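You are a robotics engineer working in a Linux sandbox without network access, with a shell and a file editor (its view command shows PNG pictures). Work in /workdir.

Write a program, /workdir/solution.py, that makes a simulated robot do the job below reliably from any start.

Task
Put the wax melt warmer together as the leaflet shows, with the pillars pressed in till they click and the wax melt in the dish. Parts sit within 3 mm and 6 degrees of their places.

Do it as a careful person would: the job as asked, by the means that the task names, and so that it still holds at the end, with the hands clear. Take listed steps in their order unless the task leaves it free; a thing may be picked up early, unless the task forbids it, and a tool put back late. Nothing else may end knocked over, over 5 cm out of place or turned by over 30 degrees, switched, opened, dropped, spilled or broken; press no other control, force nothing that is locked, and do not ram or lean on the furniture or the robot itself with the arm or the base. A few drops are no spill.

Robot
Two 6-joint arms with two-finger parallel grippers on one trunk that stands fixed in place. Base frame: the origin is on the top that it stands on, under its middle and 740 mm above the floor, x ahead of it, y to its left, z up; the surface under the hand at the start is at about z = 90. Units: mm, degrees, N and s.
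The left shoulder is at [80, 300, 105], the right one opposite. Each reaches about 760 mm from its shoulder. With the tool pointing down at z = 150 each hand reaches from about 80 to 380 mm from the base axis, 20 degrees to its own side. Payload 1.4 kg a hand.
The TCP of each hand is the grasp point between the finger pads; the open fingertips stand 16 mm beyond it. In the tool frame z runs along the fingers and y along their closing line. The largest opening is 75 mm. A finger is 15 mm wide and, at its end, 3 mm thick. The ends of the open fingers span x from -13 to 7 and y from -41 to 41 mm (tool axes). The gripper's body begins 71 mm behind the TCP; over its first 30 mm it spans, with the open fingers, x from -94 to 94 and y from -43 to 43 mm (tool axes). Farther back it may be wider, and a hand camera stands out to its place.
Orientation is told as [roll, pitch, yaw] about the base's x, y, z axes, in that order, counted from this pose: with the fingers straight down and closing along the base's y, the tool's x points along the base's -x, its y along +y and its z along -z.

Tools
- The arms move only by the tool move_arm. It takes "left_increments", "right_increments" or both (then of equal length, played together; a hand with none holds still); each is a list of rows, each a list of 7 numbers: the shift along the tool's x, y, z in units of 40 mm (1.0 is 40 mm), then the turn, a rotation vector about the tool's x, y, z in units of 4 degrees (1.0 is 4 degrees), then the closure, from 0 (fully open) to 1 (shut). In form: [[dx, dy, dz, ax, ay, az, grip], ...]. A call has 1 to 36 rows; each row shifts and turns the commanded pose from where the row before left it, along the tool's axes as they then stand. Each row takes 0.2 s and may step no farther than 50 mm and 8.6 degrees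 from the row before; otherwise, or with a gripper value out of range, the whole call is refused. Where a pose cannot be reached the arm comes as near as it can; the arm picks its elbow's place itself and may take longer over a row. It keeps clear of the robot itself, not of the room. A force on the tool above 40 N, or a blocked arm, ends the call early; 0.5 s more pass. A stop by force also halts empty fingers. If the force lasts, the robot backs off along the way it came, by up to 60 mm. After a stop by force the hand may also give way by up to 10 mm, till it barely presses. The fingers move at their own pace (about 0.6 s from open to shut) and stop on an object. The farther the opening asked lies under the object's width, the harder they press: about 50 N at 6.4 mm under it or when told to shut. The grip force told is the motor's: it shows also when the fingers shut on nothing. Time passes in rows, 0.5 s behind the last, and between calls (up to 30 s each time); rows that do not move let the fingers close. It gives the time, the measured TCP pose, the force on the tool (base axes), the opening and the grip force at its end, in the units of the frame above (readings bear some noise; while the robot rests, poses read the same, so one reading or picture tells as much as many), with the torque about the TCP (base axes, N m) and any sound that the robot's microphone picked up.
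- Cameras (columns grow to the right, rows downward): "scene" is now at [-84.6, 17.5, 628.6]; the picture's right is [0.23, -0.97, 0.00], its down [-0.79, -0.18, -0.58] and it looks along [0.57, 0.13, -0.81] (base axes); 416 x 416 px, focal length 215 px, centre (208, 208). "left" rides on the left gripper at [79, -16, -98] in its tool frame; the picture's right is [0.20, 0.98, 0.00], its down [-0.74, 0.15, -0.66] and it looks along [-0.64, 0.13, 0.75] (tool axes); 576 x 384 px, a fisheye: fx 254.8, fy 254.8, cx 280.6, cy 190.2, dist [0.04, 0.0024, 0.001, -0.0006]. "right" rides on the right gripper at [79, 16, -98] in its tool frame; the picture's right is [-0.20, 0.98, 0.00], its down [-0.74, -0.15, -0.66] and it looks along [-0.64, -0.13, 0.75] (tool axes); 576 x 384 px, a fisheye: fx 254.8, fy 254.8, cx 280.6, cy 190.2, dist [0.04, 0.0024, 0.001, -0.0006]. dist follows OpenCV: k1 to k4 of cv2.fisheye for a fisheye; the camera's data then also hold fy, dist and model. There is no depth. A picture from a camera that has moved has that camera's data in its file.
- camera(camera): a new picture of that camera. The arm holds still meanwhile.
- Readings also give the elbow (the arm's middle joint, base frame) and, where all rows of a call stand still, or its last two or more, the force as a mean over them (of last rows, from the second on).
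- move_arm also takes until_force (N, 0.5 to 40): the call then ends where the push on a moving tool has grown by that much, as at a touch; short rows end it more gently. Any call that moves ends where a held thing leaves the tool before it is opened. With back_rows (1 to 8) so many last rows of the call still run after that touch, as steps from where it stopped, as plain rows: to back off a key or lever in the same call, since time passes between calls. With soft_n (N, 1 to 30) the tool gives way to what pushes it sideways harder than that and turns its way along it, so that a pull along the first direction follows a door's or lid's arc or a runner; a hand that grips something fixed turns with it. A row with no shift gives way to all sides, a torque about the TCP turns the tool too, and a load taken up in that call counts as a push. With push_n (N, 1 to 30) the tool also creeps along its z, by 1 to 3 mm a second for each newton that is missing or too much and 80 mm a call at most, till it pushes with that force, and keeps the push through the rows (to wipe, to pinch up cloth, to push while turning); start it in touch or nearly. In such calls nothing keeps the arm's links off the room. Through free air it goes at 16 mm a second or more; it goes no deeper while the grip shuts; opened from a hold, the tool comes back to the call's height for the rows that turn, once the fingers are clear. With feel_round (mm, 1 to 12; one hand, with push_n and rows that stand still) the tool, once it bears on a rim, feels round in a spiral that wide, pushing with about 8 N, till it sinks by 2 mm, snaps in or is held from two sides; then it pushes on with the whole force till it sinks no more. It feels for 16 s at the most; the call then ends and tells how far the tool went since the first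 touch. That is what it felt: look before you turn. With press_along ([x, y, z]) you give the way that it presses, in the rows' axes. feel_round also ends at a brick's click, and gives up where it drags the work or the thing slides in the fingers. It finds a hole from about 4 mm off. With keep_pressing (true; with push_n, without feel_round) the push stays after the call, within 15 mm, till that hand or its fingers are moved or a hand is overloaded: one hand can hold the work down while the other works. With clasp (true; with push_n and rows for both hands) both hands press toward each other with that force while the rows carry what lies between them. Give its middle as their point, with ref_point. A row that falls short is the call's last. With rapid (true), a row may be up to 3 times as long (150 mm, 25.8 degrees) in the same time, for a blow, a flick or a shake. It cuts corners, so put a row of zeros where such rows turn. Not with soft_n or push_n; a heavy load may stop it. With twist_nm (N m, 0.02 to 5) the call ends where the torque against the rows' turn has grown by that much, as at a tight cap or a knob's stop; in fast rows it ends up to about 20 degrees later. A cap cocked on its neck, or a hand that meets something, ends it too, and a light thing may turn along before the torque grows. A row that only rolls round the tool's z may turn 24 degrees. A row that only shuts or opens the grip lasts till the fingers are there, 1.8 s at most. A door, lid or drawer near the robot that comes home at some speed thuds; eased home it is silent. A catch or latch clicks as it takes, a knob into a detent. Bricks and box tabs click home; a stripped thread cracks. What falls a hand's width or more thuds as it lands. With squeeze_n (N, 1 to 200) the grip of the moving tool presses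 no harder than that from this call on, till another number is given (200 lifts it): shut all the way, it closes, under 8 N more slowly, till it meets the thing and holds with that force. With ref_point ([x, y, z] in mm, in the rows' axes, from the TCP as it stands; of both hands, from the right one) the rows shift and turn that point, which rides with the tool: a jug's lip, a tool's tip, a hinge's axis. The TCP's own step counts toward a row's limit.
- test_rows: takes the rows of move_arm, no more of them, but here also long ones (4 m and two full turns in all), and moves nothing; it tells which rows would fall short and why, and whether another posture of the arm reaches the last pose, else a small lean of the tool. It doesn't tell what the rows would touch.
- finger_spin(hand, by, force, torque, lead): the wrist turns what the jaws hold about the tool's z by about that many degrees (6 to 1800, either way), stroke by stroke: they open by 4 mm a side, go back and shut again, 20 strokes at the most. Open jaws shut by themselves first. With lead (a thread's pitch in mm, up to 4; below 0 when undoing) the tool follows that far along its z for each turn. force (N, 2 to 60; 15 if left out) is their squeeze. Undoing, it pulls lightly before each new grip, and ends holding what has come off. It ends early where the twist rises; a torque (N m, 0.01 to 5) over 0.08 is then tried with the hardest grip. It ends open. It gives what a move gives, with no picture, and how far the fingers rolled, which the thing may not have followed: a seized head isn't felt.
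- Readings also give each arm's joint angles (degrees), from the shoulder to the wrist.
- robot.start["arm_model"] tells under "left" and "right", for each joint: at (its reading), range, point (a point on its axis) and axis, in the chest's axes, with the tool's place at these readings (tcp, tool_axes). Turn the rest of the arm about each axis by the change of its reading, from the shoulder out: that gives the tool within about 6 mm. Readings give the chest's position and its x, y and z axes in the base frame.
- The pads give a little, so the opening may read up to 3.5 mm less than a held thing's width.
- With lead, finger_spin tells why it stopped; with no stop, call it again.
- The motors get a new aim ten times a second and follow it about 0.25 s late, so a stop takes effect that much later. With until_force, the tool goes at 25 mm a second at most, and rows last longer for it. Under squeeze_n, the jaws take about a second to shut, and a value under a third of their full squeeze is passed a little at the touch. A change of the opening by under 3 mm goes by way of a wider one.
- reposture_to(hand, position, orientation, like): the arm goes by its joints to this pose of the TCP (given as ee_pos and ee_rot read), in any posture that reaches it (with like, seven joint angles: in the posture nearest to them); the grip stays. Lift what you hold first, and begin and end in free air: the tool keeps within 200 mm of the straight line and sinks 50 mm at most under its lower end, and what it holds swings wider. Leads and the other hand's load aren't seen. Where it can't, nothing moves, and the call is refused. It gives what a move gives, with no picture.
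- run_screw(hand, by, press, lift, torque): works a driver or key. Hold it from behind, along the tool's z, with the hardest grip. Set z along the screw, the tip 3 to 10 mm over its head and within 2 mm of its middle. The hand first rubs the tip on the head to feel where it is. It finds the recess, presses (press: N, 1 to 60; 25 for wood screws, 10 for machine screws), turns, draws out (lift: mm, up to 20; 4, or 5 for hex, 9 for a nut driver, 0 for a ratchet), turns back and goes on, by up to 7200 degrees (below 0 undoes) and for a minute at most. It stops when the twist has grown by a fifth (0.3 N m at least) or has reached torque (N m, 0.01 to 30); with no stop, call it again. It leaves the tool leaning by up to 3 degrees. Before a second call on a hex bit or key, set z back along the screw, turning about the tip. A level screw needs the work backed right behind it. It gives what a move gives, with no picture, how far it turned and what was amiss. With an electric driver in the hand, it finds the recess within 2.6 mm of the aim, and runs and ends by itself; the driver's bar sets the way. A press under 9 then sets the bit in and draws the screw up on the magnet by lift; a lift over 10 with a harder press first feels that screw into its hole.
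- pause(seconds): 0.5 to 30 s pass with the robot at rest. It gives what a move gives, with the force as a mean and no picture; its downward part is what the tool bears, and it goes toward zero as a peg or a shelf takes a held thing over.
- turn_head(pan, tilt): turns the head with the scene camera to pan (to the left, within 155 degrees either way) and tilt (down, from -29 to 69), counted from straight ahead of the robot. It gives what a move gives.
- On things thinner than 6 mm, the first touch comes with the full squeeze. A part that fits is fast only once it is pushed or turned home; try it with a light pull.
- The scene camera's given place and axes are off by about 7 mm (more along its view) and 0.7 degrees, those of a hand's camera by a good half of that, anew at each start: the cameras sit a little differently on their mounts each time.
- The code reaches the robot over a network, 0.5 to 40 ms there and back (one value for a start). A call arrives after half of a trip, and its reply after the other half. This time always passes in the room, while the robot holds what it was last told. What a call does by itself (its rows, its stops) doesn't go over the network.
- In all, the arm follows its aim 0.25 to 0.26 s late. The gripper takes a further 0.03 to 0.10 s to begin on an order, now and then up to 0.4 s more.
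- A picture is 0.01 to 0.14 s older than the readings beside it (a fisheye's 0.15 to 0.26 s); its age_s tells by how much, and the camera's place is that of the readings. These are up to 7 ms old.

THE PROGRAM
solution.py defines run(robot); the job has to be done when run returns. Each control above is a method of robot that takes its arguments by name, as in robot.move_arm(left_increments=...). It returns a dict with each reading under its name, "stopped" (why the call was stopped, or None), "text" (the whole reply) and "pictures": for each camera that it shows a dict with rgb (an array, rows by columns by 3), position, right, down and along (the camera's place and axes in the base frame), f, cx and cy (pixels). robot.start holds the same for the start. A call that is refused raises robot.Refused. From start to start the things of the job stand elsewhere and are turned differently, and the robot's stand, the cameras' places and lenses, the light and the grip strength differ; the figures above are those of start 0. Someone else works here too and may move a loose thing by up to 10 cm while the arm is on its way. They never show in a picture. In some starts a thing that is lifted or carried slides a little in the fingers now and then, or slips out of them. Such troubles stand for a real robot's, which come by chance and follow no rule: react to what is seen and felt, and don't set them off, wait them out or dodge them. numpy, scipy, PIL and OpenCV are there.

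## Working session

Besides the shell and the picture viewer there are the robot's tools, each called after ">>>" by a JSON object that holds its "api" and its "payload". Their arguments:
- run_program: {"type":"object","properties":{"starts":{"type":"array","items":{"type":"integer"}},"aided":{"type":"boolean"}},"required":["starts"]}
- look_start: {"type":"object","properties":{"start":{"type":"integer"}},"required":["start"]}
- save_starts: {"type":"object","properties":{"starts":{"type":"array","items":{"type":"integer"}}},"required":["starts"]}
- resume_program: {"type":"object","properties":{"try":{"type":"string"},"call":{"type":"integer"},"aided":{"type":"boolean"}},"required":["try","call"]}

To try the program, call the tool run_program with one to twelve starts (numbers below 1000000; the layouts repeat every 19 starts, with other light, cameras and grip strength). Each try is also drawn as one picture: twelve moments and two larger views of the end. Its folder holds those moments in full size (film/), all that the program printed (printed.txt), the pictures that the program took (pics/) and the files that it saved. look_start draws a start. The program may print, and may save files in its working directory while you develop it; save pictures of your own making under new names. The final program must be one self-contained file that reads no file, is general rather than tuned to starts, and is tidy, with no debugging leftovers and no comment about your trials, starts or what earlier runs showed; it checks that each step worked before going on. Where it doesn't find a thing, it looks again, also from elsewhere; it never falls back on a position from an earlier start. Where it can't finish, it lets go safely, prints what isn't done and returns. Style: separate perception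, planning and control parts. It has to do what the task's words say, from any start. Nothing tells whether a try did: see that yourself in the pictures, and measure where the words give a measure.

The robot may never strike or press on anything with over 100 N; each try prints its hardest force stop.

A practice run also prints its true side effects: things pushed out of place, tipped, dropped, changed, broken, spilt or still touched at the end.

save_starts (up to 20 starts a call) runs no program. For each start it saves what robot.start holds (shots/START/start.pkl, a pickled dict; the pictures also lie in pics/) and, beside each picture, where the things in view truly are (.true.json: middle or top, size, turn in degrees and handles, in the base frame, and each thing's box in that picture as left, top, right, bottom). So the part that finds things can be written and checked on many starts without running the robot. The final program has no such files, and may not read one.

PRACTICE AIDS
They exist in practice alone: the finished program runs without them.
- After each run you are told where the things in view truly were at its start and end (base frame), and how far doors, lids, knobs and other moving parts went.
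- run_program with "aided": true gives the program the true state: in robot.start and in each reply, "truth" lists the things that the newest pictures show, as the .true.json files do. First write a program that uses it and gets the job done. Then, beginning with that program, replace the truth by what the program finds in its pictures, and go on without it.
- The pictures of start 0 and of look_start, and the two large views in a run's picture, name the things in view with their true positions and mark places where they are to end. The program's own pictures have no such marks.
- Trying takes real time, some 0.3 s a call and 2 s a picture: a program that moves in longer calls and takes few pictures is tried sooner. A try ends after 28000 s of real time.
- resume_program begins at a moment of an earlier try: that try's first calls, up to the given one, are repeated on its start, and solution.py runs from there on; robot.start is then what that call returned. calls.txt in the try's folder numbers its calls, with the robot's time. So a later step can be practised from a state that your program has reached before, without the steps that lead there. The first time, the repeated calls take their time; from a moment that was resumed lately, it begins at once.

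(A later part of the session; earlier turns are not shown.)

```bash
cd /workdir; cat src/e_world.py
```

```text
# ======================================================================================
# Perception: what stands where
# ======================================================================================

class Thing:
    """A part or a piece of furniture. If it stands on a holder, its pose is told in the holder's frame.

    A tumbled part need not stand upright, nor on the table.
    """

    def __init__(self, shape, where, holder=None, tumbled=False):
        self.shape, self.pose, self.holder, self.tumbled = shape, where, holder, tumbled
        self.members, self.spot, self.seated, self.seen = [], None, False, False

    @property
    def place(self):
        return self.holder.pose @ self.pose if self.holder else self.pose

    @property
    def middle(self):
        return apply(self.place, self.shape.middle)

    def solids(self, without=None):
        return [part.shape.solid().placed(part.place) for part in [self] + self.members if part is not without]

    def edges(self, eye):
        """The edges of it and its members, in its frame, without those that they hide from each other."""
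        parts = [(self.shape, np.eye(4))] + [(member.shape, member.pose) for member in self.members]
        solids = [shape.cover().placed(where) for shape, where in parts]
        rows = [self.shape.edges(eye, self.tumbled)]
        rows += [moved_edges(where, shape.in_seat(apply(inverse(where), eye))) for shape, where in parts[1:]]
        return np.vstack([own[~hidden(eye, own[:, :3], solids[:k] + solids[k + 1:], 1.5)]
                          for k, own in enumerate(rows)])


def tinted(view, shape, points):
    """Tells at which points the view shows a shape's tint."""
    if shape.tint is None:
        return np.ones(len(points), bool)
    colours = view.colours(view.pixels(points))
    return colours @ shape.tint[:3] < colours.mean(1) * (shape.tint.sum() - 0.12)


def score_attitudes(view, edges_at, points, attitudes, spacing):
    """Tries edges at points in attitudes, which are poses about a point with x toward the eye.

    Gives for each point the best score, the attitude that has it, and the bearing of the eye.
    """
    to_camera, toward = inverse(view.pose), view.pose[:3, 3] - points
    pixel = np.percentile(np.linalg.norm(toward, axis=1), 30) / view.focal
    blur = float(np.clip(np.round(1.2 * spacing / pixel) / 2, 0.6, 4.0))
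    bearings = np.degrees(np.arctan2(toward[:, 1], toward[:, 0]))
    facing = to_camera[:3, :3] @ Rotation.from_euler("z", bearings[:, None], degrees=True).as_matrix()
    typical_eye = np.array([np.median(np.hypot(toward[:, 0], toward[:, 1])), 0.0, np.median(toward[:, 2])])
    scores = []
    for attitude in attitudes:
        rows = edges_at(apply(inverse(attitude), typical_eye))
        rows = moved_edges(attitude, rows[::len(rows) // 45 + 1])
        scores.append(edge_scores(view, rows, facing, apply(to_camera, points), blur))
    return np.max(scores, 0), np.argmax(scores, 0), bearings


def score_places(view, shape, centres):
    """How well a shape fits the view when it stands at each of centres, and its best yaw there."""
    scores, yaws = np.zeros(len(centres)), np.zeros(len(centres))
    tried = tinted(view, shape, centres + (0, 0, shape.height))
    if tried.any():
        attitudes = [upright(0, 0, 0, angle) for angle in shape.turns]
        scores[tried], best, bearings = score_attitudes(view, shape.outline, centres[tried], attitudes,
                                                        max(shape.spacing, shape.lever / 25.0))
        yaws[tried] = bearings + np.take(shape.turns, best)
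    if shape is not LEAFLET:
        likely = scores > 0.1
        around = direction(np.arange(0.0, 360.0, 22.5)) * (shape.radius + 10.0) + shape.middle
        scores[likely] *= np.minimum(view.bare(view.pixels(centres[likely, None] + around)).mean(1) / 0.75, 1.0)
    return scores, yaws


class Hunt:
    """Searches some views for a part that may lie anyhow: each view makes guesses, and all of them judge.

    The part rests on the table, or leans on something, or is caught off the table by other parts.
    """

    GUESSES, SHAKES, FARTHEST, LEAST_MERIT, SURE_MERIT = 2, 500, 480.0, 0.25, 0.42

    def __init__(self, views, shape, things):
        self.views, self.shape = views, shape
        self.solids = [solid for thing in things for solid in thing.solids()]
        self.catchers = [solid for thing in things if thing.shape not in (LEAFLET, SILL) for solid in thing.solids()]
        self.spacing = float(np.clip(shape.radius / 6.0, 3.5, 7.0))

    def best(self, centre, reach):
        """The merit and the pose of the best find near a point."""
        grid = square_grid(reach, self.spacing) + (centre[0], centre[1], 0.0)
        grid = grid[within_reach(grid) & (np.linalg.norm((grid - centre)[:, :2], axis=1) < reach)]
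        finds = []
        for resting in (True, False):
            trials = [self._trial(grid, tilt, resting) for tilt in self.shape.tilts if tilt % 90 == 0 or not resting]
            shaken = [(self._shake(guess, view, resting), view) for view in self.views for guess in self._guesses(view, trials)]
            for find, view in sorted(shaken, key=lambda entry: -entry[0][0])[:1]:
                finds += [find, self._shake(find[1] @ self.shape.flip, view, resting)]
        return max(finds, key=lambda find: find[0], default=(0.0, None))

    def _trial(self, grid, tilt, resting):
        """The attitudes of one tilt, and the places where the part's middle may then be."""
        shape, size = self.shape, max(self.shape.radius, self.shape.height / 2)
        swing = max(shape.radius, shape.height) / 2 * np.sin(np.radians(tilt))
        count = int(np.pi * swing / self.spacing * (2.0 if swing < 30.0 else 1.0)) + 1
        attitudes = [pose(rotation=turn(2, 360.0 * k / count) @ turn(1, tilt)) @ pose(-shape.middle) for k in range(count)]
        floor = -shape.lowest(attitudes[0])
        heights = [floor] if resting else np.arange(floor + 20.0 * (tilt % 90 == 0), 150.0, 30.0)
        middles = np.vstack([grid + (0, 0, height) for height in heights])
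        gaps = gaps_to(self.solids, middles)
        propped = np.where(middles[:, 2] > floor + 1.0, gaps_to(self.catchers, middles), gaps) < 0.8 * size
        return attitudes, middles[(gaps > 0.0) & (resting | propped)]

    def _guesses(self, view, trials):
        eye, around, tried = view.pose[:3, 3], self.solids + view.blockers_placed(), []
        for attitudes, middles in trials:
            middles = middles[view.shows(view.pixels(middles)) & (np.linalg.norm(middles - eye, axis=1) < self.FARTHEST)]
            middles = middles[tinted(view, self.shape, middles) & view.busy(middles, self.shape.radius + 5.0)]
            middles = middles[~hidden(eye, middles, around, 0.0)]
            if len(middles):
                scores, best, bearings = score_attitudes(view, lambda eye: self.shape.edges(eye, True), middles,
                                                         attitudes, self.spacing)
                tried += [(scores[k], middles[k], upright(*middles[k], bearings[k]) @ attitudes[best[k]])
                          for k in np.argsort(-scores)[:300] if scores[k] > 0.15]
        for _ in range(self.GUESSES):
            if tried:
                _, middle, where = max(tried, key=lambda guess: guess[0])
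                yield where
                aside = np.cross([guess[1] - eye for guess in tried], unit(middle - eye))
                tried = list(itertools.compress(tried, np.linalg.norm(aside, axis=1) > 0.7 * self.shape.radius + 8.0))

    def _shake(self, where, source, resting):
        """Shakes a pose ever less, on the table or along the line of sight. Gives its merit and where it settles."""
        random, shape, points = np.random.default_rng(0), self.shape, self.shape.points()
        ray = unit(apply(where, shape.middle) - source.pose[:3, 3])
        for size, blur in ((1.0, 2.5), (0.7, 2.0), (0.45, 1.5), (0.25, 1.5), (0.12, 1.5)):
            noise = random.normal(0.0, size, (self.SHAKES, 6))
            if resting:
                shifts, turns = noise[:, :3] * (5.0, 5.0, 0.5), np.outer(noise[:, 3], where[2, :3])
            else:
                shifts, turns = 2.5 * noise[:, :3] + np.outer(18.0 * noise[:, 5], ray), noise[:, 3:]
            turns = Rotation.from_rotvec(turns * (12.0, 12.0, 0.0), degrees=True)
            rotations, middles = where[:3, :3] @ turns.as_matrix(), apply(where, shape.middle) + shifts
            positions = middles - rotations @ shape.middle
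            sunk = np.maximum(-2.0 - positions[:, 2] - (rotations[:, 2] @ points.T).min(1), 0.0)
            scores = self._scores(where, rotations, positions, blur) - 0.03 * sunk
            best = np.argsort(scores)[-4:]
            where = pose(middles[best].mean(0), where[:3, :3] @ turns[best].mean().as_matrix()) @ pose(-shape.middle)
        gap = gaps_to(self.solids, apply(where, points)).min()
        propped = (gap if shape.lowest(where) < 12.0 else gaps_to(self.catchers, apply(where, points)).min()) < 6.0
        return float(scores.max()) * (0.5 if gap < -9.0 else 1.0 if resting else 0.88 if propped else 0.5), where

    def _scores(self, where, rotations, positions, blur):
        """How well poses near a given one meet all views, the nearer ones counting more."""
        total, weights = np.zeros(len(positions)), 0.3
        for view in self.views:
            eye, to_camera = view.pose[:3, 3], inverse(view.pose)
            rows = self.shape.edges(apply(inverse(where), eye), True)
            points = apply(where, rows[:, :3])
            shown = view.shows(view.pixels(points)) & ~hidden(eye, points, self.solids + view.blockers_placed(), 1.5)
            if shown.sum() >= 10:
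                weight, rows = shown.mean() * min(250.0 / np.linalg.norm(where[:3, 3] - eye), 1.0) ** 2, rows[shown]
                total += weight * edge_scores(view, rows[::len(rows) // 50 + 1], to_camera[:3, :3] @ rotations,
                                              apply(to_camera, positions), blur)
                weights += weight
        return total / weights


def within_reach(points):
    """Tells which points of the table lie before the robot and could be reached by an arm."""
    reach = np.min([np.linalg.norm(points[:, :2] - shoulder(side)[:2], axis=1) for side in SIDES], 0)
    return (reach > 70.0) & (reach < 680.0) & (points[:, 0] > 20.0) & (np.hypot(points[:, 0], points[:, 1]) > 70.0)


class World:
    """Keeps the things, finds them in views and learns the robot's errors from each sighting."""

    GOOD_SHARE, GOOD_COUNT, MOST_SURPRISE = 0.55, 16, 5.0

    def __init__(self, cameras):
        self.things, self.calibration = {}, Calibration(cameras)

    def solids(self, without=None):
        return [solid for thing in self.things.values() for solid in thing.solids(without)]

    def add(self, part):
        if part.holder:
            part.holder.members.append(part)
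        else:
            self.things[part.shape] = part

    def remove(self, part):
        if part.holder:
            part.holder.members.remove(part)
        else:
            del self.things[part.shape]

    def parts(self, shape):
        return [part for thing in self.things.values() for part in [thing] + thing.members if part.shape is shape]

    def place(self, view):
        view.pose = view.camera.place(view)[0]

    def sight_fingers(self, view, opening):
        """Learns from the open fingers in a view how the camera sits on its hand."""
        expected, covariance = self.calibration.expect(view, None)
        rows = finger_edges(inverse(expected)[:3, 3], opening)
        places = np.vstack([square_grid(10.0, 1.25) + (0, 0, depth) for depth in range(-15, 16, 3)]) + expected[:3, 3]
        scores = edge_scores(view, rows, np.broadcast_to(expected[:3, :3], (len(places), 3, 3)), places, 2.5)
        fit = Fit(view, lambda where: rows, expected, covariance, pose(places[scores.argmax()], expected[:3, :3]))
        if fit.share < 0.8 or fit.surprise > self.MOST_SURPRISE:
            return False
        self.calibration.add(view, None, fit)
        return True

    def sight_held(self, view, load):
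        """Fits a part in the fingers, also if it has slid or turned there. Gives the fit, if any."""
        to_camera, carry = inverse(view.camera.mount), adjoint(inverse(load.gripped))
        around = view.fingers + [solid.placed(inverse(view.pose)) for solid in self.solids()]

        def edges_at(where):
            rows = load.shape.edges(inverse(where)[:3, 3])
            return rows[~hidden(np.zeros(3), apply(where, rows[:, :3]), around, 0.5)]

        def fitted(expected, spread):
            return Fit(view, edges_at, to_camera @ expected, (carry * np.square(spread)) @ carry.T,
                       reaches=(3, 3, 2, 2), tolerance=load.shape.tolerance)

        fit = fitted(load.gripped, load.spread)
        down = -(view.pose @ to_camera)[2, :3] * (1.0, 0.0, 1.0)
        sinks = np.arange(-5.0, 1.1) if load.borne else np.arange(-3.0, 12.1)
        slips = np.array(list(itertools.product(sinks, np.arange(-3.0, 3.1), np.arange(-20.0, 20.1))))
        pinch = pose((0.0, 0.0, 10.0))
        turned = {angle: pinch @ pose(rotation=turn(1, angle)) @ inverse(pinch) @ load.gripped for angle in set(slips[:, 2])}
        slid = np.array([turned[angle] for angle in slips[:, 2]])
        slid[:, :3, 3] += np.outer(slips[:, 0], down) + np.outer(slips[:, 1], np.cross((0, 1, 0), down))
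        seen = to_camera @ slid
        scores = edge_scores(view, edges_at(to_camera @ load.gripped), seen[:, :3, :3], seen[:, :3, 3], 1.0)
        guess = slid[np.argmax(scores - np.abs(slips) @ (0.003, 0.012, 0.003))]
        other = fitted(guess, load.spread)
        if other.count > 1.1 * fit.count + 2 and other.share > fit.share and self._good(other):
            fit, load.gripped = other, view.camera.mount @ other.pose
        if not self._good(fit):
            return None
        load.pose = view.camera.mount @ fit.pose
        return fit

    def sight_member(self, view, member):
        """Fits one member on its own, just after its holder was sighted. Gives its pose in the holder's frame."""
        to_camera = inverse(view.pose)
        around = [solid.placed(to_camera) for solid in self.solids(without=member)] + view.blockers
        middle = apply(to_camera @ member.place, (0.0, 0.0, member.shape.height - 1.0))
        around = [solid for solid in around if solid.distance(middle) > 0.0 or isinstance(solid, Cup)]

        def edges_at(where):
            rows = member.shape.in_seat(inverse(where)[:3, 3])
            return rows[~hidden(np.zeros(3), apply(where, rows[:, :3]), around, 1.5)]

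        expected = to_camera @ member.place
        for start, spread in ((expected, (1.0, 1.0, 0.4, 0.4, 0.4, 1.0)),
                              (self._slide(view, edges_at, expected, 10.0), (5.0, 5.0, 1.5, 2.0, 2.0, 2.0))):
            fit = Fit(view, edges_at, expected, np.diag(spread) ** 2, start, tolerance=member.shape.tolerance)
            if self._good(fit):
                return inverse(member.holder.pose) @ view.pose @ fit.pose
        return None

    def _good(self, fit):
        return fit.share >= self.GOOD_SHARE and fit.count >= self.GOOD_COUNT and fit.surprise <= self.MOST_SURPRISE

    def locate(self, view, thing):
        """Finds a thing in a view, where it was or wherever nearby it has been moved to."""
        if self.sight(view, thing):
            return True
        if thing.tumbled:
            others = [other for other in self.things.values() if other is not thing]
            hunt = Hunt([self.unexplained(view, thing)], thing.shape, others)
            merit, where = hunt.best(thing.middle, 120.0)
            return merit > Hunt.SURE_MERIT and bool(self.sight(view, thing, where))
        return bool(self.discover([view], thing.shape, 2.0, centre=thing.pose[:3, 3], reach=150.0, slack=0.0))

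    def hunt(self, views, shape, centre, leniency):
        """Searches the views for a part that may lie anyhow: near a point, and in doubt all over the table."""
        hunt = Hunt([self.unexplained(view) for view in views], shape, self.things.values())
        merit, where = hunt.best(centre, 200.0)
        if merit < Hunt.SURE_MERIT:
            farther, elsewhere = hunt.best(centre, 700.0)
            merit, where = (farther, elsewhere) if farther > merit + 0.06 else (merit, where)
        if merit * leniency >= Hunt.LEAST_MERIT:
            self.add(Thing(shape, where, tumbled=True))

    def unexplained(self, view, sought=None):
        """A view without the edges of the things whose places are known."""
        self.place(view)
        edges = [moved_edges(thing.pose, self.visible_edges(view, thing)(inverse(view.pose) @ thing.pose))
                 for thing in self.things.values() if thing is not sought]
        return view.without(np.vstack([np.zeros((0, 14))] + edges)[:, :3])

    def sight_landmarks(self, view):
        """Learns from the things at rest in a view where its camera is."""
        for thing in self.things.values():
            if thing.spot and not thing.tumbled and thing.shape is not LEAFLET and view.shows(view.pixels(thing.middle)):
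                self.sight(view, thing)
                thing.pose = thing.spot.pose

    def find_sill(self, view):
        """Searches a view for the edge of a window sill that runs aslant near the robot, and takes the nearest."""
        places = np.array([upright(0, 0, 0, angle) @ pose((offset, 0.0, 0.0))
                           for offset in np.arange(360.0, 540.0, 2.0) for angle in np.arange(-60.0, -29.0, 1.5)])
        seen = inverse(view.pose) @ places
        scores = edge_scores(view, SILL.outline(None), seen[:, :3, :3], seen[:, :3, 3], 1.0)
        if scores.max() > SILL.least_merit:
            self.add(Thing(SILL, places[np.argmax(scores - 0.002 * np.linalg.norm(places[:, :3, 3], axis=1))]))

    def take_stock(self, views, shape, leniency):
        """Finds a shape in views from all round: where it was, near there, or anywhere on the table."""
        views = [view for view in views if shape is not LEAFLET or view.joints is None]
        thing, found = self.things.get(shape), False
        if thing:
            nearest = sorted(views, key=lambda view: np.linalg.norm(view.pose[:3, 3] - thing.pose[:3, 3]))
            found = (sum(self.sight(view, thing) is not None for view in nearest) >= min(len(views) - 1, 2)
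                     or self.discover(views, shape, 2.0, centre=thing.pose[:3, 3], reach=150.0, slack=shape.slack))
        if not found:
            self.discover(views, shape, leniency, slack=shape.slack)
        for thing in self.things.values():
            thing.pose = thing.spot.pose if thing.spot else thing.pose

    def discover(self, views, shape, leniency=1.0, **region):
        """Searches the views for a shape and keeps the first find that bears a closer fit."""
        for merit, where in self.search(views, shape, **region):
            if merit * leniency < shape.least_merit:
                break
            thing = self.things.get(shape) or Thing(shape, where)
            if shape is RACK and shape not in self.things:
                thing.members = [Thing(PILLAR, slot, thing) for slot in RACK.slots]
            yaw = bearing(thing.pose[:2, 0])
            if len(shape.turns) > 1:
                yaw += wrap(bearing(where[:2, 0]) - yaw, shape.period)
            where = upright(where[0, 3], where[1, 3], 0.0, yaw)
            found = False
            for view in sorted(views, key=lambda view: np.linalg.norm(view.pose[:3, 3] - where[:3, 3])):
                found = self.sight(view, thing, None if found else where) is not None or found
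            if found:
                self.things[shape], thing.pose = thing, thing.spot.pose if len(views) > 1 else thing.pose
                return thing
        return None

    def search(self, views, shape, centre=(350.0, 50.0, 0.0), reach=560.0, slack=6.0):
        """The likeliest places of a shape on the table, over all views, as scores and poses."""
        grid = square_grid(reach, shape.spacing) + (centre[0], centre[1], 0.0)
        side, grow = int(round(len(grid) ** 0.5)), 2 * int(slack / shape.spacing) + 1
        others = [solid for thing in self.things.values() if thing.shape is not shape for solid in thing.solids()]
        free = np.flatnonzero(within_reach(grid))
        for solid in others:
            free = free[solid.distance(grid[free] + (0, 0, 4.0)) > -2.0]
        total, count, best, yaws, first, second = np.zeros((6, len(grid)))
        for view in views:
            self.place(view)
            tops = grid[free] + (0, 0, shape.height)
            shown = view.shows(view.pixels(tops))
            seen = free[shown][~hidden(view.pose[:3, 3], tops[shown], others + view.blockers_placed(), 2.0)]
            scores = np.zeros(len(grid))
            scores[seen], turned = score_places(view, shape, grid[seen])
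            yaws[seen] = np.where(scores[seen] > best[seen], turned, yaws[seen])
            best = np.maximum(best, scores)
            scores = cv2.dilate(scores.reshape(side, side), np.ones((grow, grow))).ravel()
            first, second = np.maximum(first, scores), np.maximum(second, np.minimum(first, scores))
            total[seen] += scores[seen]
            count[seen] += 1
        merit, found = (total / (count + 0.3) + np.where(count > 1, second, 0.7 * first)) / 2, []
        while len(found) < 4 and merit.max() > 0.1:
            away = np.linalg.norm(grid - grid[merit.argmax()], axis=1)
            index = np.argmax(np.where(away <= 1.5 * slack + shape.spacing, best, 0.0))
            found.append((float(merit.max()), upright(*grid[index], yaws[index])))
            merit[away < shape.radius + 2 * slack + 10.0] = 0.0
        return found

    def visible_edges(self, view, thing):
        """A function that gives the edges of a thing that the view can show at a pose in its frame."""
        to_camera = inverse(view.pose)
        solids = [solid.placed(to_camera) for other in self.things.values() if other is not thing
                  for solid in other.solids()] + view.blockers

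        def edges_at(where):
            rows = thing.edges(inverse(where)[:3, 3])
            return rows[~hidden(np.zeros(3), apply(where, rows[:, :3]), solids, 2.5)]
        return edges_at

    def sight(self, view, thing, guess=None):
        """Fits a thing near its last place, or near guess, and notes where it is. Gives the fit, if any."""
        self.place(view)
        shape, edges_at = thing.shape, self.visible_edges(view, thing)
        known = thing.spot if guess is None else None
        spot = known or Spot(shape, thing.pose if guess is None else guess, 4.0, not thing.tumbled)
        expected, covariance = self.calibration.expect(view, spot)
        start = self._slide(view, edges_at, expected, np.clip(3 * np.sqrt(covariance[:3, :3].trace()), 6.0, 60.0))
        if start is None:
            return None
        if thing.tumbled:
            start = self._tumble(view, shape, edges_at, start)
        if shape.period:
            start = self._spin(view, thing, edges_at, start)
        aloft = thing.tumbled and shape.lowest(view.pose @ start) > 25.0
        spots = [known] * bool(known) + [Spot(shape, view.pose @ start)] * (not aloft)
        for spot in spots + [Spot(shape, view.pose @ start, 15.0, False)] * thing.tumbled:
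            expected, covariance = self.calibration.expect(view, spot)
            fit = Fit(view, edges_at, expected, covariance, start if shape.period else spun_like(start, expected),
                      tolerance=shape.tolerance)
            if self._good(fit):
                self.calibration.add(view, spot, fit)
                self.place(view)
                thing.spot, thing.pose = spot, view.pose @ fit.pose
                return fit
        return None

    @staticmethod
    def _slide(view, edges_at, where, reach):
        """Slides a pose over the table to where its edges meet the picture best."""
        rows = edges_at(where)
        if len(rows) < 12:
            return None
        pixel = np.linalg.norm(where[:3, 3]) / view.focal
        blur = 1.5 if reach < 15 * pixel else 2.5
        places = where[:3, 3] + square_grid(reach, max(blur * pixel * 0.8, reach / 25)) @ view.pose[:3, :3]
        scores = edge_scores(view, rows[::len(rows) // 120 + 1],
                             np.broadcast_to(where[:3, :3], (len(places), 3, 3)), places, blur)
        return pose(places[scores.argmax()], where[:3, :3])

    @staticmethod
    def _tumble(view, shape, edges_at, where):
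        """Lets a pose tilt freely. A pillar, whose ends are alike from afar, is also tried end over end."""
        fits = [Fit(view, edges_at, start, np.diag([8.0, 8.0, 8.0, 10.0, 10.0, 0.1]) ** 2, reaches=(7, 6, 5, 4, 3, 2),
                    tolerance=shape.tolerance) for start in (where, where @ shape.flip)[:1 + (shape is PILLAR)]]
        return max(fits, key=lambda fit: fit.count * (1.7 - 0.7 / max(fit.share, 0.1)) + 3.0 * (fit is fits[0])).pose

    @staticmethod
    def _spin(view, thing, edges_at, where):
        """Turns a pose to the yaw at which its edges meet the picture best."""
        if thing.shape in (BASE, RING):
            where = Fit(view, edges_at, where, np.diag([5.0, 5.0, 3.0, 1.0, 1.0, 0.1]) ** 2, reaches=(4, 3)).pose
        half = 60.0 if thing.shape in (BASE, RING) else 12.0
        eye = inverse(where)[:3, 3]
        rows = [thing.shape.marks(eye) if half > 12 else thing.shape.edges(eye)]
        rows += [moved_edges(member.pose, member.shape.edges(apply(inverse(member.pose), eye)))
                 for member in thing.members if member.shape is PILLAR]
        angles = np.arange(-half, half, 1.0)
        spins = where[:3, :3] @ Rotation.from_euler("z", angles[:, None], degrees=True).as_matrix()
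        scores = edge_scores(view, np.vstack(rows), spins, np.broadcast_to(where[:3, 3], (len(angles), 3)), 1.0)
        spun = pose(where[:3, 3], spins[np.argmax(scores - 0.03 * np.abs(angles) / half)])
        return max((spun, where), key=lambda at: edge_scores(view, edges_at(at), at[None, :3, :3], at[None, :3, 3], 1.0)[0])
```

```bash
cd /workdir; cat src/h_job.py
```

```text
# ======================================================================================
# The job
# ======================================================================================

class Assembler:
    """Works through the leaflet's steps. After any trouble it looks at the whole table again."""

    MOST_TROUBLES, MOST_MOVES, MOST_CORRECTIONS = 12, 40, 3
    # The stations of a survey: an arm, the azimuth of its lookout, and the camera that takes a picture.
    ROUND = (("right", 0.0, None), ("left", 85.0, "scene"), ("left", 50.0, "left"), ("left", 10.0, "left"),
             ("left", -25.0, "left"), ("left", -60.0, "left"), ("left", -10.0, "scene"),
             ("right", 50.0, "right"), ("right", 10.0, "right"))
    PARKING = {"left": (10.0, 45.0, 85.0, -20.0), "right": (0.0, -25.0, 25.0, 50.0)}

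    def __init__(self, robot):
        self.link, self.losses = Link(robot), {}
        self.arms = {side: Arm(self.link, side, self.losses) for side in SIDES}
        models = {side: arm.model for side, arm in self.arms.items()}
        self.scene_camera = SceneCamera()
        self.world = World([*models.values(), self.scene_camera])
        self.dispatcher = Dispatcher(self.world, models)
        self.finger_views = dict.fromkeys(SIDES, 0)
        self.working, self.fruitless, self.corrections = "left", 0, 0

    # ---- Looking ----

    def look(self, arm=None):
        """A new view from an arm's hand, or from the head."""
        name = arm.side if arm else "scene"
        (arm or self.arms[self.working]).settle()
        view = View(self.link.call("camera", camera=name)["pictures"][name])
        view.camera = arm.model if arm else self.scene_camera
        if arm:
            arm.told = view.told_pose @ inverse(arm.model.told_mount)
            view.joints = arm.joints
            if arm.opening > 70.0 and self.finger_views[name] < 4:
                self.finger_views[name] += self.world.sight_fingers(view, arm.opening)
            opening = arm.opening + (3.0 if arm.load else 0.0)
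            view.fingers = [solid.placed(inverse(arm.model.mount)) for solid in hand_solids(opening)]
        self.world.place(view)
        others = FIXED_SOLIDS + self.other_arms(arm)
        view.blockers = view.fingers + [solid.placed(inverse(view.pose)) for solid in others]
        if arm and arm.load:
            self.world.sight_held(view, arm.load)
            view.blockers.append(arm.load.shape.solid().placed(inverse(arm.model.mount) @ arm.load.pose))
        return view

    def locate(self, arm, thing):
        view = self.look(arm)
        if not self.world.locate(view, thing):
            if thing.shape in SEATS:
                self.lose(thing)
            raise Trouble(f"the {thing.shape.name} is not where it was")
        return view

    def lose(self, part):
        self.losses[part.shape] = part.middle
        self.world.remove(part)

    def missing(self):
        """The shapes of which the table and the hands hold fewer than there are."""
        held = [arm.load.shape for arm in self.arms.values() if arm.load]
        return [shape for shape in (BASE, RACK, *SEATS) if held.count(shape) + sum(
            part.seen or not part.seated for part in self.world.parts(shape)) < max(STEPS.count(shape), 1)]

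    def survey(self):
        """Looks over the table from all round, and from other places for as long as something is missing."""
        for arm in self.arms.values():
            self.rise(arm)
        shift, radius = ((0.0, 190.0), (-16.0, 260.0), (14.0, 225.0))[self.fruitless % 3]
        views = []
        for side, azimuth, camera in self.ROUND:
            with suppress(Trouble):
                arm = self.arms[side]
                self.travel(arm, self.lookout(arm, azimuth + shift, radius if camera == side else 190.0))
                if camera:
                    views.append(self.look(self.arms.get(camera)))
        for view in views:
            if view.joints is None and SILL not in self.world.things:
                self.world.find_sill(view)
        leniency = 1.0 + 0.4 * min(self.fruitless, 2)
        for shape in (LEAFLET, RING, BASE, RACK, MELT, DISH, TEALIGHT):
            thing = self.world.things.get(shape)
            sought = shape is LEAFLET or (shape in self.missing() and shape not in self.losses)
            if not thing.tumbled if thing else sought:
                self.world.take_stock(views, shape, leniency)
        for shape in self.missing():
            if shape in self.losses and shape not in self.world.things:
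                self.hunt(shape, [view for view in views if view.joints is not None], leniency)
        for part in [part for shape in SEATS for part in self.world.parts(shape) if part.seated and not part.seen]:
            part.seen = True
            if part.shape in self.world.things:
                self.world.remove(part)
        self.fruitless += bool(self.missing())

    def peer(self, arm, aims):
        """Views from near by. Each aim is a point to look at and a twist of the hand."""
        views = []
        for point, twist in aims:
            with suppress(Trouble):
                tool = self.planner(arm).viewpoint(point, twist + (0.0, 25.0, -25.0)[self.fruitless % 3])
                if tool is not None:
                    self.travel(arm, tool)
                    views.append(self.look(arm))
                    self.world.sight_landmarks(views[-1])
        with suppress(Trouble):
            self.park(arm, [point for point, _ in aims])
        return views

    def hunt(self, shape, views, leniency):
        """Looks for a lost part with both hands: round where it was last, and at its seat."""
        lost, stand = self.losses[shape] * (1.0, 1.0, 0.0), self.world.things.get(BASE)
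        at_seat = [(apply(stand.pose @ SEATS[shape][0], shape.middle), 0.0)] if stand else []
        near, far = sorted(self.arms.values(), key=lambda arm: np.linalg.norm(lost - shoulder(arm.side)))
        views = views + self.peer(far, [(lost, 0.0)] + at_seat)
        views += self.peer(near, [(lost, twist) for twist in (-55.0, 0.0, 55.0)] + at_seat)
        self.world.hunt(views, shape, lost, leniency)

    # ---- Moving ----

    def other_arms(self, arm):
        return [solid for other in self.arms.values() if other is not arm for solid in other.solids()]

    def planner(self, arm):
        load = (arm.load.shape, arm.load.pose) if arm.load else None
        return Planner(arm.model, self.world.solids() + FIXED_SOLIDS + self.other_arms(arm), arm.opening, load)

    def travel(self, arm, goal):
        path = self.planner(arm).route(arm.pose, goal)
        if path is None:
            arm.model.refused.append(goal)
            raise Trouble(f"there is no clear way for the {arm.side} hand")
        if len(path) > 1:
            arm.follow(path[1:])

    def lookout(self, arm, azimuth, radius=190.0):
        planner = self.planner(arm)
        for pitch, height in ((11.0, 80.0), (18.0, 80.0), (22.0, 110.0)):
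            position = shoulder(arm.side) + radius * direction(azimuth) + (0, 0, height)
            tool = pose(position, hand_rotation(azimuth, pitch))
            if planner.reaches(tool) and planner.room(tool, True) > planner.LEAST_ROOM:
                return tool
        raise Trouble(f"there is no room for the {arm.side} hand")

    def rise(self, arm):
        """Lifts a hand out of its work and above all that may stand on the table."""
        planner = self.planner(arm)
        with suppress(Trouble):
            if arm.pose[2, 3] < 155.0 and planner.reaches(raised(arm.pose, 25.0)):
                arm.lift(25.0)
        with suppress(Trouble):
            perch = planner.perch(arm.pose, planner.radius(arm.pose[:3, 3]), 162.0)
            if arm.pose[2, 3] < 155.0 and perch is not None:
                self.travel(arm, perch)
        if not arm.load and arm.opening < 70.0:
            arm.open_to(FULL_OPENING)

    def park(self, arm, points):
        """Takes an arm to a lookout that is well away from where the work goes on."""
        def gap(tool):
            return min(min(np.linalg.norm((tool[:3, 3] - point)[:2]) for point in points), 300.0)

        places = [arm.pose] if arm.pose[2, 3] > 175.0 and self.planner(arm).radius(arm.pose[:3, 3]) < 200.0 else []
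        for azimuth in self.PARKING[arm.side]:
            with suppress(Trouble):
                places.append(self.lookout(arm, azimuth))
        if places:
            self.travel(arm, max(places, key=gap))

    # ---- Taking ----

    def hover(self, arm, part, target):
        """Brings the open hand over a part, wherever that turns out to be. Gives the way to take it."""
        grip, planned_for, way = GRIPS[part.shape], None, None
        for _ in range(8):
            place = part.place
            change = way and step_between(planned_for, place if part.shape.period else spun_like(place, planned_for))
            if not way or np.linalg.norm(change[:3]) > 12.0 or np.linalg.norm(change[3:]) > (10.0, 4.0)[part.tumbled]:
                way, planned_for = self.dispatcher.transfer(arm.model, part, target)[1], place
                if way is None:
                    raise Trouble(f"the {part.shape.name} is out of the {arm.side} hand's reach")
                arm.open_to(grip.opening_for(part, way.skew))
                self.travel(arm, backed(grip.tool(place, way), APPROACH))
            else:
                above = backed(grip.tool(place, way), APPROACH)
                if np.linalg.norm(above[:3, 3] - arm.pose[:3, 3]) < 4.0:
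                    return way
                arm.follow([above])
            self.locate(arm, part.holder or part)
        raise Trouble(f"the hand does not come to rest over the {part.shape.name}")

    def take(self, arm, part, target):
        grip, way = GRIPS[part.shape], self.hover(arm, part, target)
        for distance in (12.0, 0.0):
            aimed_at, tool = part.middle, grip.tool(part.place, way)
            if arm.follow([backed(tool, distance)], pace=8.0, **({"until_force": 20.0} if part.tumbled else {})):
                arm.model.refused.append(tool)
                raise Trouble(f"something is in the way of the fingers at the {part.shape.name}")
            self.world.locate(self.look(arm), part.holder or part)
            if np.linalg.norm(part.middle - aimed_at) > 8.0:
                raise Trouble(f"the {part.shape.name} has moved")
        held = grip.held(arm.pose, part.place)
        arm.shut(grip.squeeze)
        if abs(arm.opening - grip.width) > 4.5:
            arm.open_to(grip.opening_for(part))
            self.lose(part)
            raise Trouble(f"the fingers missed the {part.shape.name}")
        arm.load = Load(part.shape, held, arm.opening)
        self.world.remove(part)
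        arm.lift(grip.lift)
        self.look(arm)

    # ---- Setting ----

    @staticmethod
    def over(arm, seat, height):
        """The tool's pose that holds the load at a height over its seat."""
        return raised(seat.place, height) @ inverse(arm.load.pose)

    def offset(self, arm, seat):
        """Looks how far the load lies from its seat: sideways, and above it."""
        self.locate(arm, seat.holder)
        step = step_between(seat.place, arm.pose @ arm.load.pose)
        twist = np.radians(abs(step[5])) * HOLE_CIRCLE if seat.shape.period else 0.0
        return max(np.hypot(step[0], step[1]), twist), step[2]

    def bring(self, arm, target):
        """Carries the load to well above its target. Gives the tool's pose that would set it there."""
        tool, cost = self.dispatcher.setting(arm.model, arm.load.pose, target)
        if not np.isfinite(cost):
            raise Trouble(f"the place of the {target.shape.name} is out of the {arm.side} hand's reach")
        target.pose = target.pose @ inverse(target.place) @ spun_like(target.place, tool @ arm.load.pose)
        self.travel(arm, raised(tool, GRIPS[target.shape].headroom))
        return tool

    def line_up(self, arm, seat):
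        """Brings the load to rest just over its seat."""
        grip = GRIPS[seat.shape]
        for _ in range(5):
            self.bring(arm, seat)
            aside = self.offset(arm, seat)[0]
            for height in (grip.entry + 3.5, 3.5)[:2 - grip.guided]:
                for _ in range(4):
                    if aside > 12.0:
                        break
                    arm.edge_to(self.over(arm, seat, height))
                    aside = self.offset(arm, seat)[0]
                    if aside < 0.9:
                        break
            if aside < 2.5:
                return
        raise Trouble(f"the {seat.shape.name} does not come to rest over its place")

    def set_home(self, arm, seat):
        """Lowers the load, and presses a pillar till it clicks. Tells whether it is down."""
        grip, clicks, to_click = GRIPS[seat.shape], self.link.clicks, seat.shape is PILLAR
        for force in (11.0, 18.0, 25.0, 34.0) if to_click else (11.0, 18.0):
            arm.lower(self.over(arm, seat, -force / 3.0 if force > 20.0 else -2.0), force)
            arm.settle()
            if to_click and self.link.clicks > clicks:
                return True
            aside, above = self.offset(arm, seat)
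            if aside > 2 * grip.play + 4.0 or above > grip.entry - 1.0 or (above < 2.2 and not to_click):
                break
        return (to_click and self.link.clicks > clicks) or (above < 2.8 and aside < grip.play)

    def let_go(self, arm, target):
        grip = GRIPS[target.shape]
        self.world.add(target)
        arm.open_to(min(arm.opening + grip.release, FULL_OPENING))
        arm.follow([raised(arm.pose, grip.lift), backed(raised(arm.pose, grip.lift), 25.0)], pace=10.0)

    def put(self, arm, seat):
        arm.load.tries += 1
        for _ in range(3):
            self.line_up(arm, seat)
            if self.set_home(arm, seat):
                break
            arm.lift(GRIPS[seat.shape].headroom - (arm.pose @ arm.load.pose)[2, 3] + seat.place[2, 3])
        else:
            raise Trouble(f"the {seat.shape.name} does not go into its place")
        seat.seated = True
        self.let_go(arm, seat)
        self.check(arm, seat)

    def lay_down(self, arm, stop):
        """Sets the load on the table, to be taken again from there."""
        self.bring(arm, stop)
        self.look(arm)
        arm.lower(raised(self.bring(arm, stop), -3.0), 11.0)
        self.let_go(arm, stop)
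        self.locate(arm, stop)

    def check(self, arm, part):
        """Looks whether a part that was let go sits in its place. If not, it is left to be taken again."""
        for _ in range(3):
            view = self.locate(arm, part.holder)
            found = self.world.sight_member(view, part)
            if found is not None:
                break
            self.travel(arm, backed(arm.pose, 20.0))
        else:
            raise Trouble(f"the {part.shape.name} does not show in its place")
        error = step_between(part.pose, found)
        part.seen = True
        amiss = np.hypot(*error[:2]) > (1.7 if part.shape is MELT else 3.0) or abs(error[2]) > 2.8 or tilt_of(found) > 5.0
        if amiss and self.corrections < self.MOST_CORRECTIONS:
            self.corrections += 1
            part.seated, part.pose = False, found
        elif part.shape is not PILLAR:
            part.pose = shifted(part.pose, np.r_[(found - part.pose)[:2, 3], 0.0])

    # ---- The whole job ----

    def steps_left(self):
        left = list(STEPS)
        for shape in SEATS:
            for part in self.world.parts(shape):
                if part.seated:
                    left.remove(shape)
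        return left

    def next_move(self):
        """Takes the next part, unless a hand still holds it, and sets it down."""
        arm, shape = self.arms[self.working], self.steps_left()[0]
        if BASE not in self.world.things:
            raise Trouble(f"the {BASE.name} is not to be found")
        if arm.load:
            target = self.dispatcher.target_for_load(arm.side, arm.load, arm.load.tries < 3)
            if target is None:
                raise Trouble(f"there is no place for the {shape.name}")
        else:
            if all(part.seated for part in self.world.parts(shape)):
                raise Trouble(f"the {shape.name} is not to be found")
            move = self.dispatcher.next_move(shape, self.working)
            if move is None:
                if shape in self.world.things:
                    self.lose(self.world.things[shape])
                raise Trouble(f"the {shape.name} or its place is out of reach")
            self.working, part, target = move
            arm = self.arms[self.working]
            for other in self.arms.values():
                if other is not arm:
                    self.park(other, [part.place[:3, 3], target.place[:3, 3]])
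            self.take(arm, part, target)
        (self.put if target.holder else self.lay_down)(arm, target)

    def withdraw(self):
        """Sets down what a hand still holds, and takes the hands away."""
        arm = self.arms[self.working]
        if arm.load:
            with suppress(Trouble):
                target = self.dispatcher.target_for_load(arm.side, arm.load, False)
                if target:
                    self.lay_down(arm, target)
        if arm.load:
            with suppress(Trouble):
                arm.lower(raised(arm.pose, -(arm.pose @ arm.load.pose)[2, 3]), 11.0)
            arm.open_to(arm.opening + 10.0)
        with suppress(Trouble):
            self.rise(arm)
            self.park(arm, [thing.pose[:3, 3] for thing in self.world.things.values() if thing.shape is BASE] or [np.zeros(3)])

    def run(self):
        troubles, surveyed = 0, False
        for _ in range(self.MOST_MOVES):
            try:
                if not surveyed:
                    self.survey()
                    surveyed = True
                if not self.steps_left():
                    break
                self.next_move()
            except (Trouble, np.linalg.LinAlgError) as trouble:
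                print(f"Trouble: {trouble}.")
                troubles, surveyed = troubles + 1, False
                if troubles > self.MOST_TROUBLES:
                    break
        self.withdraw()
        left = [shape.name for shape in self.steps_left()]
        print("Not put in place: " + ", ".join(left) + "." if left else "The warmer is put together.")


def run(robot):
    Assembler(robot).run()
```

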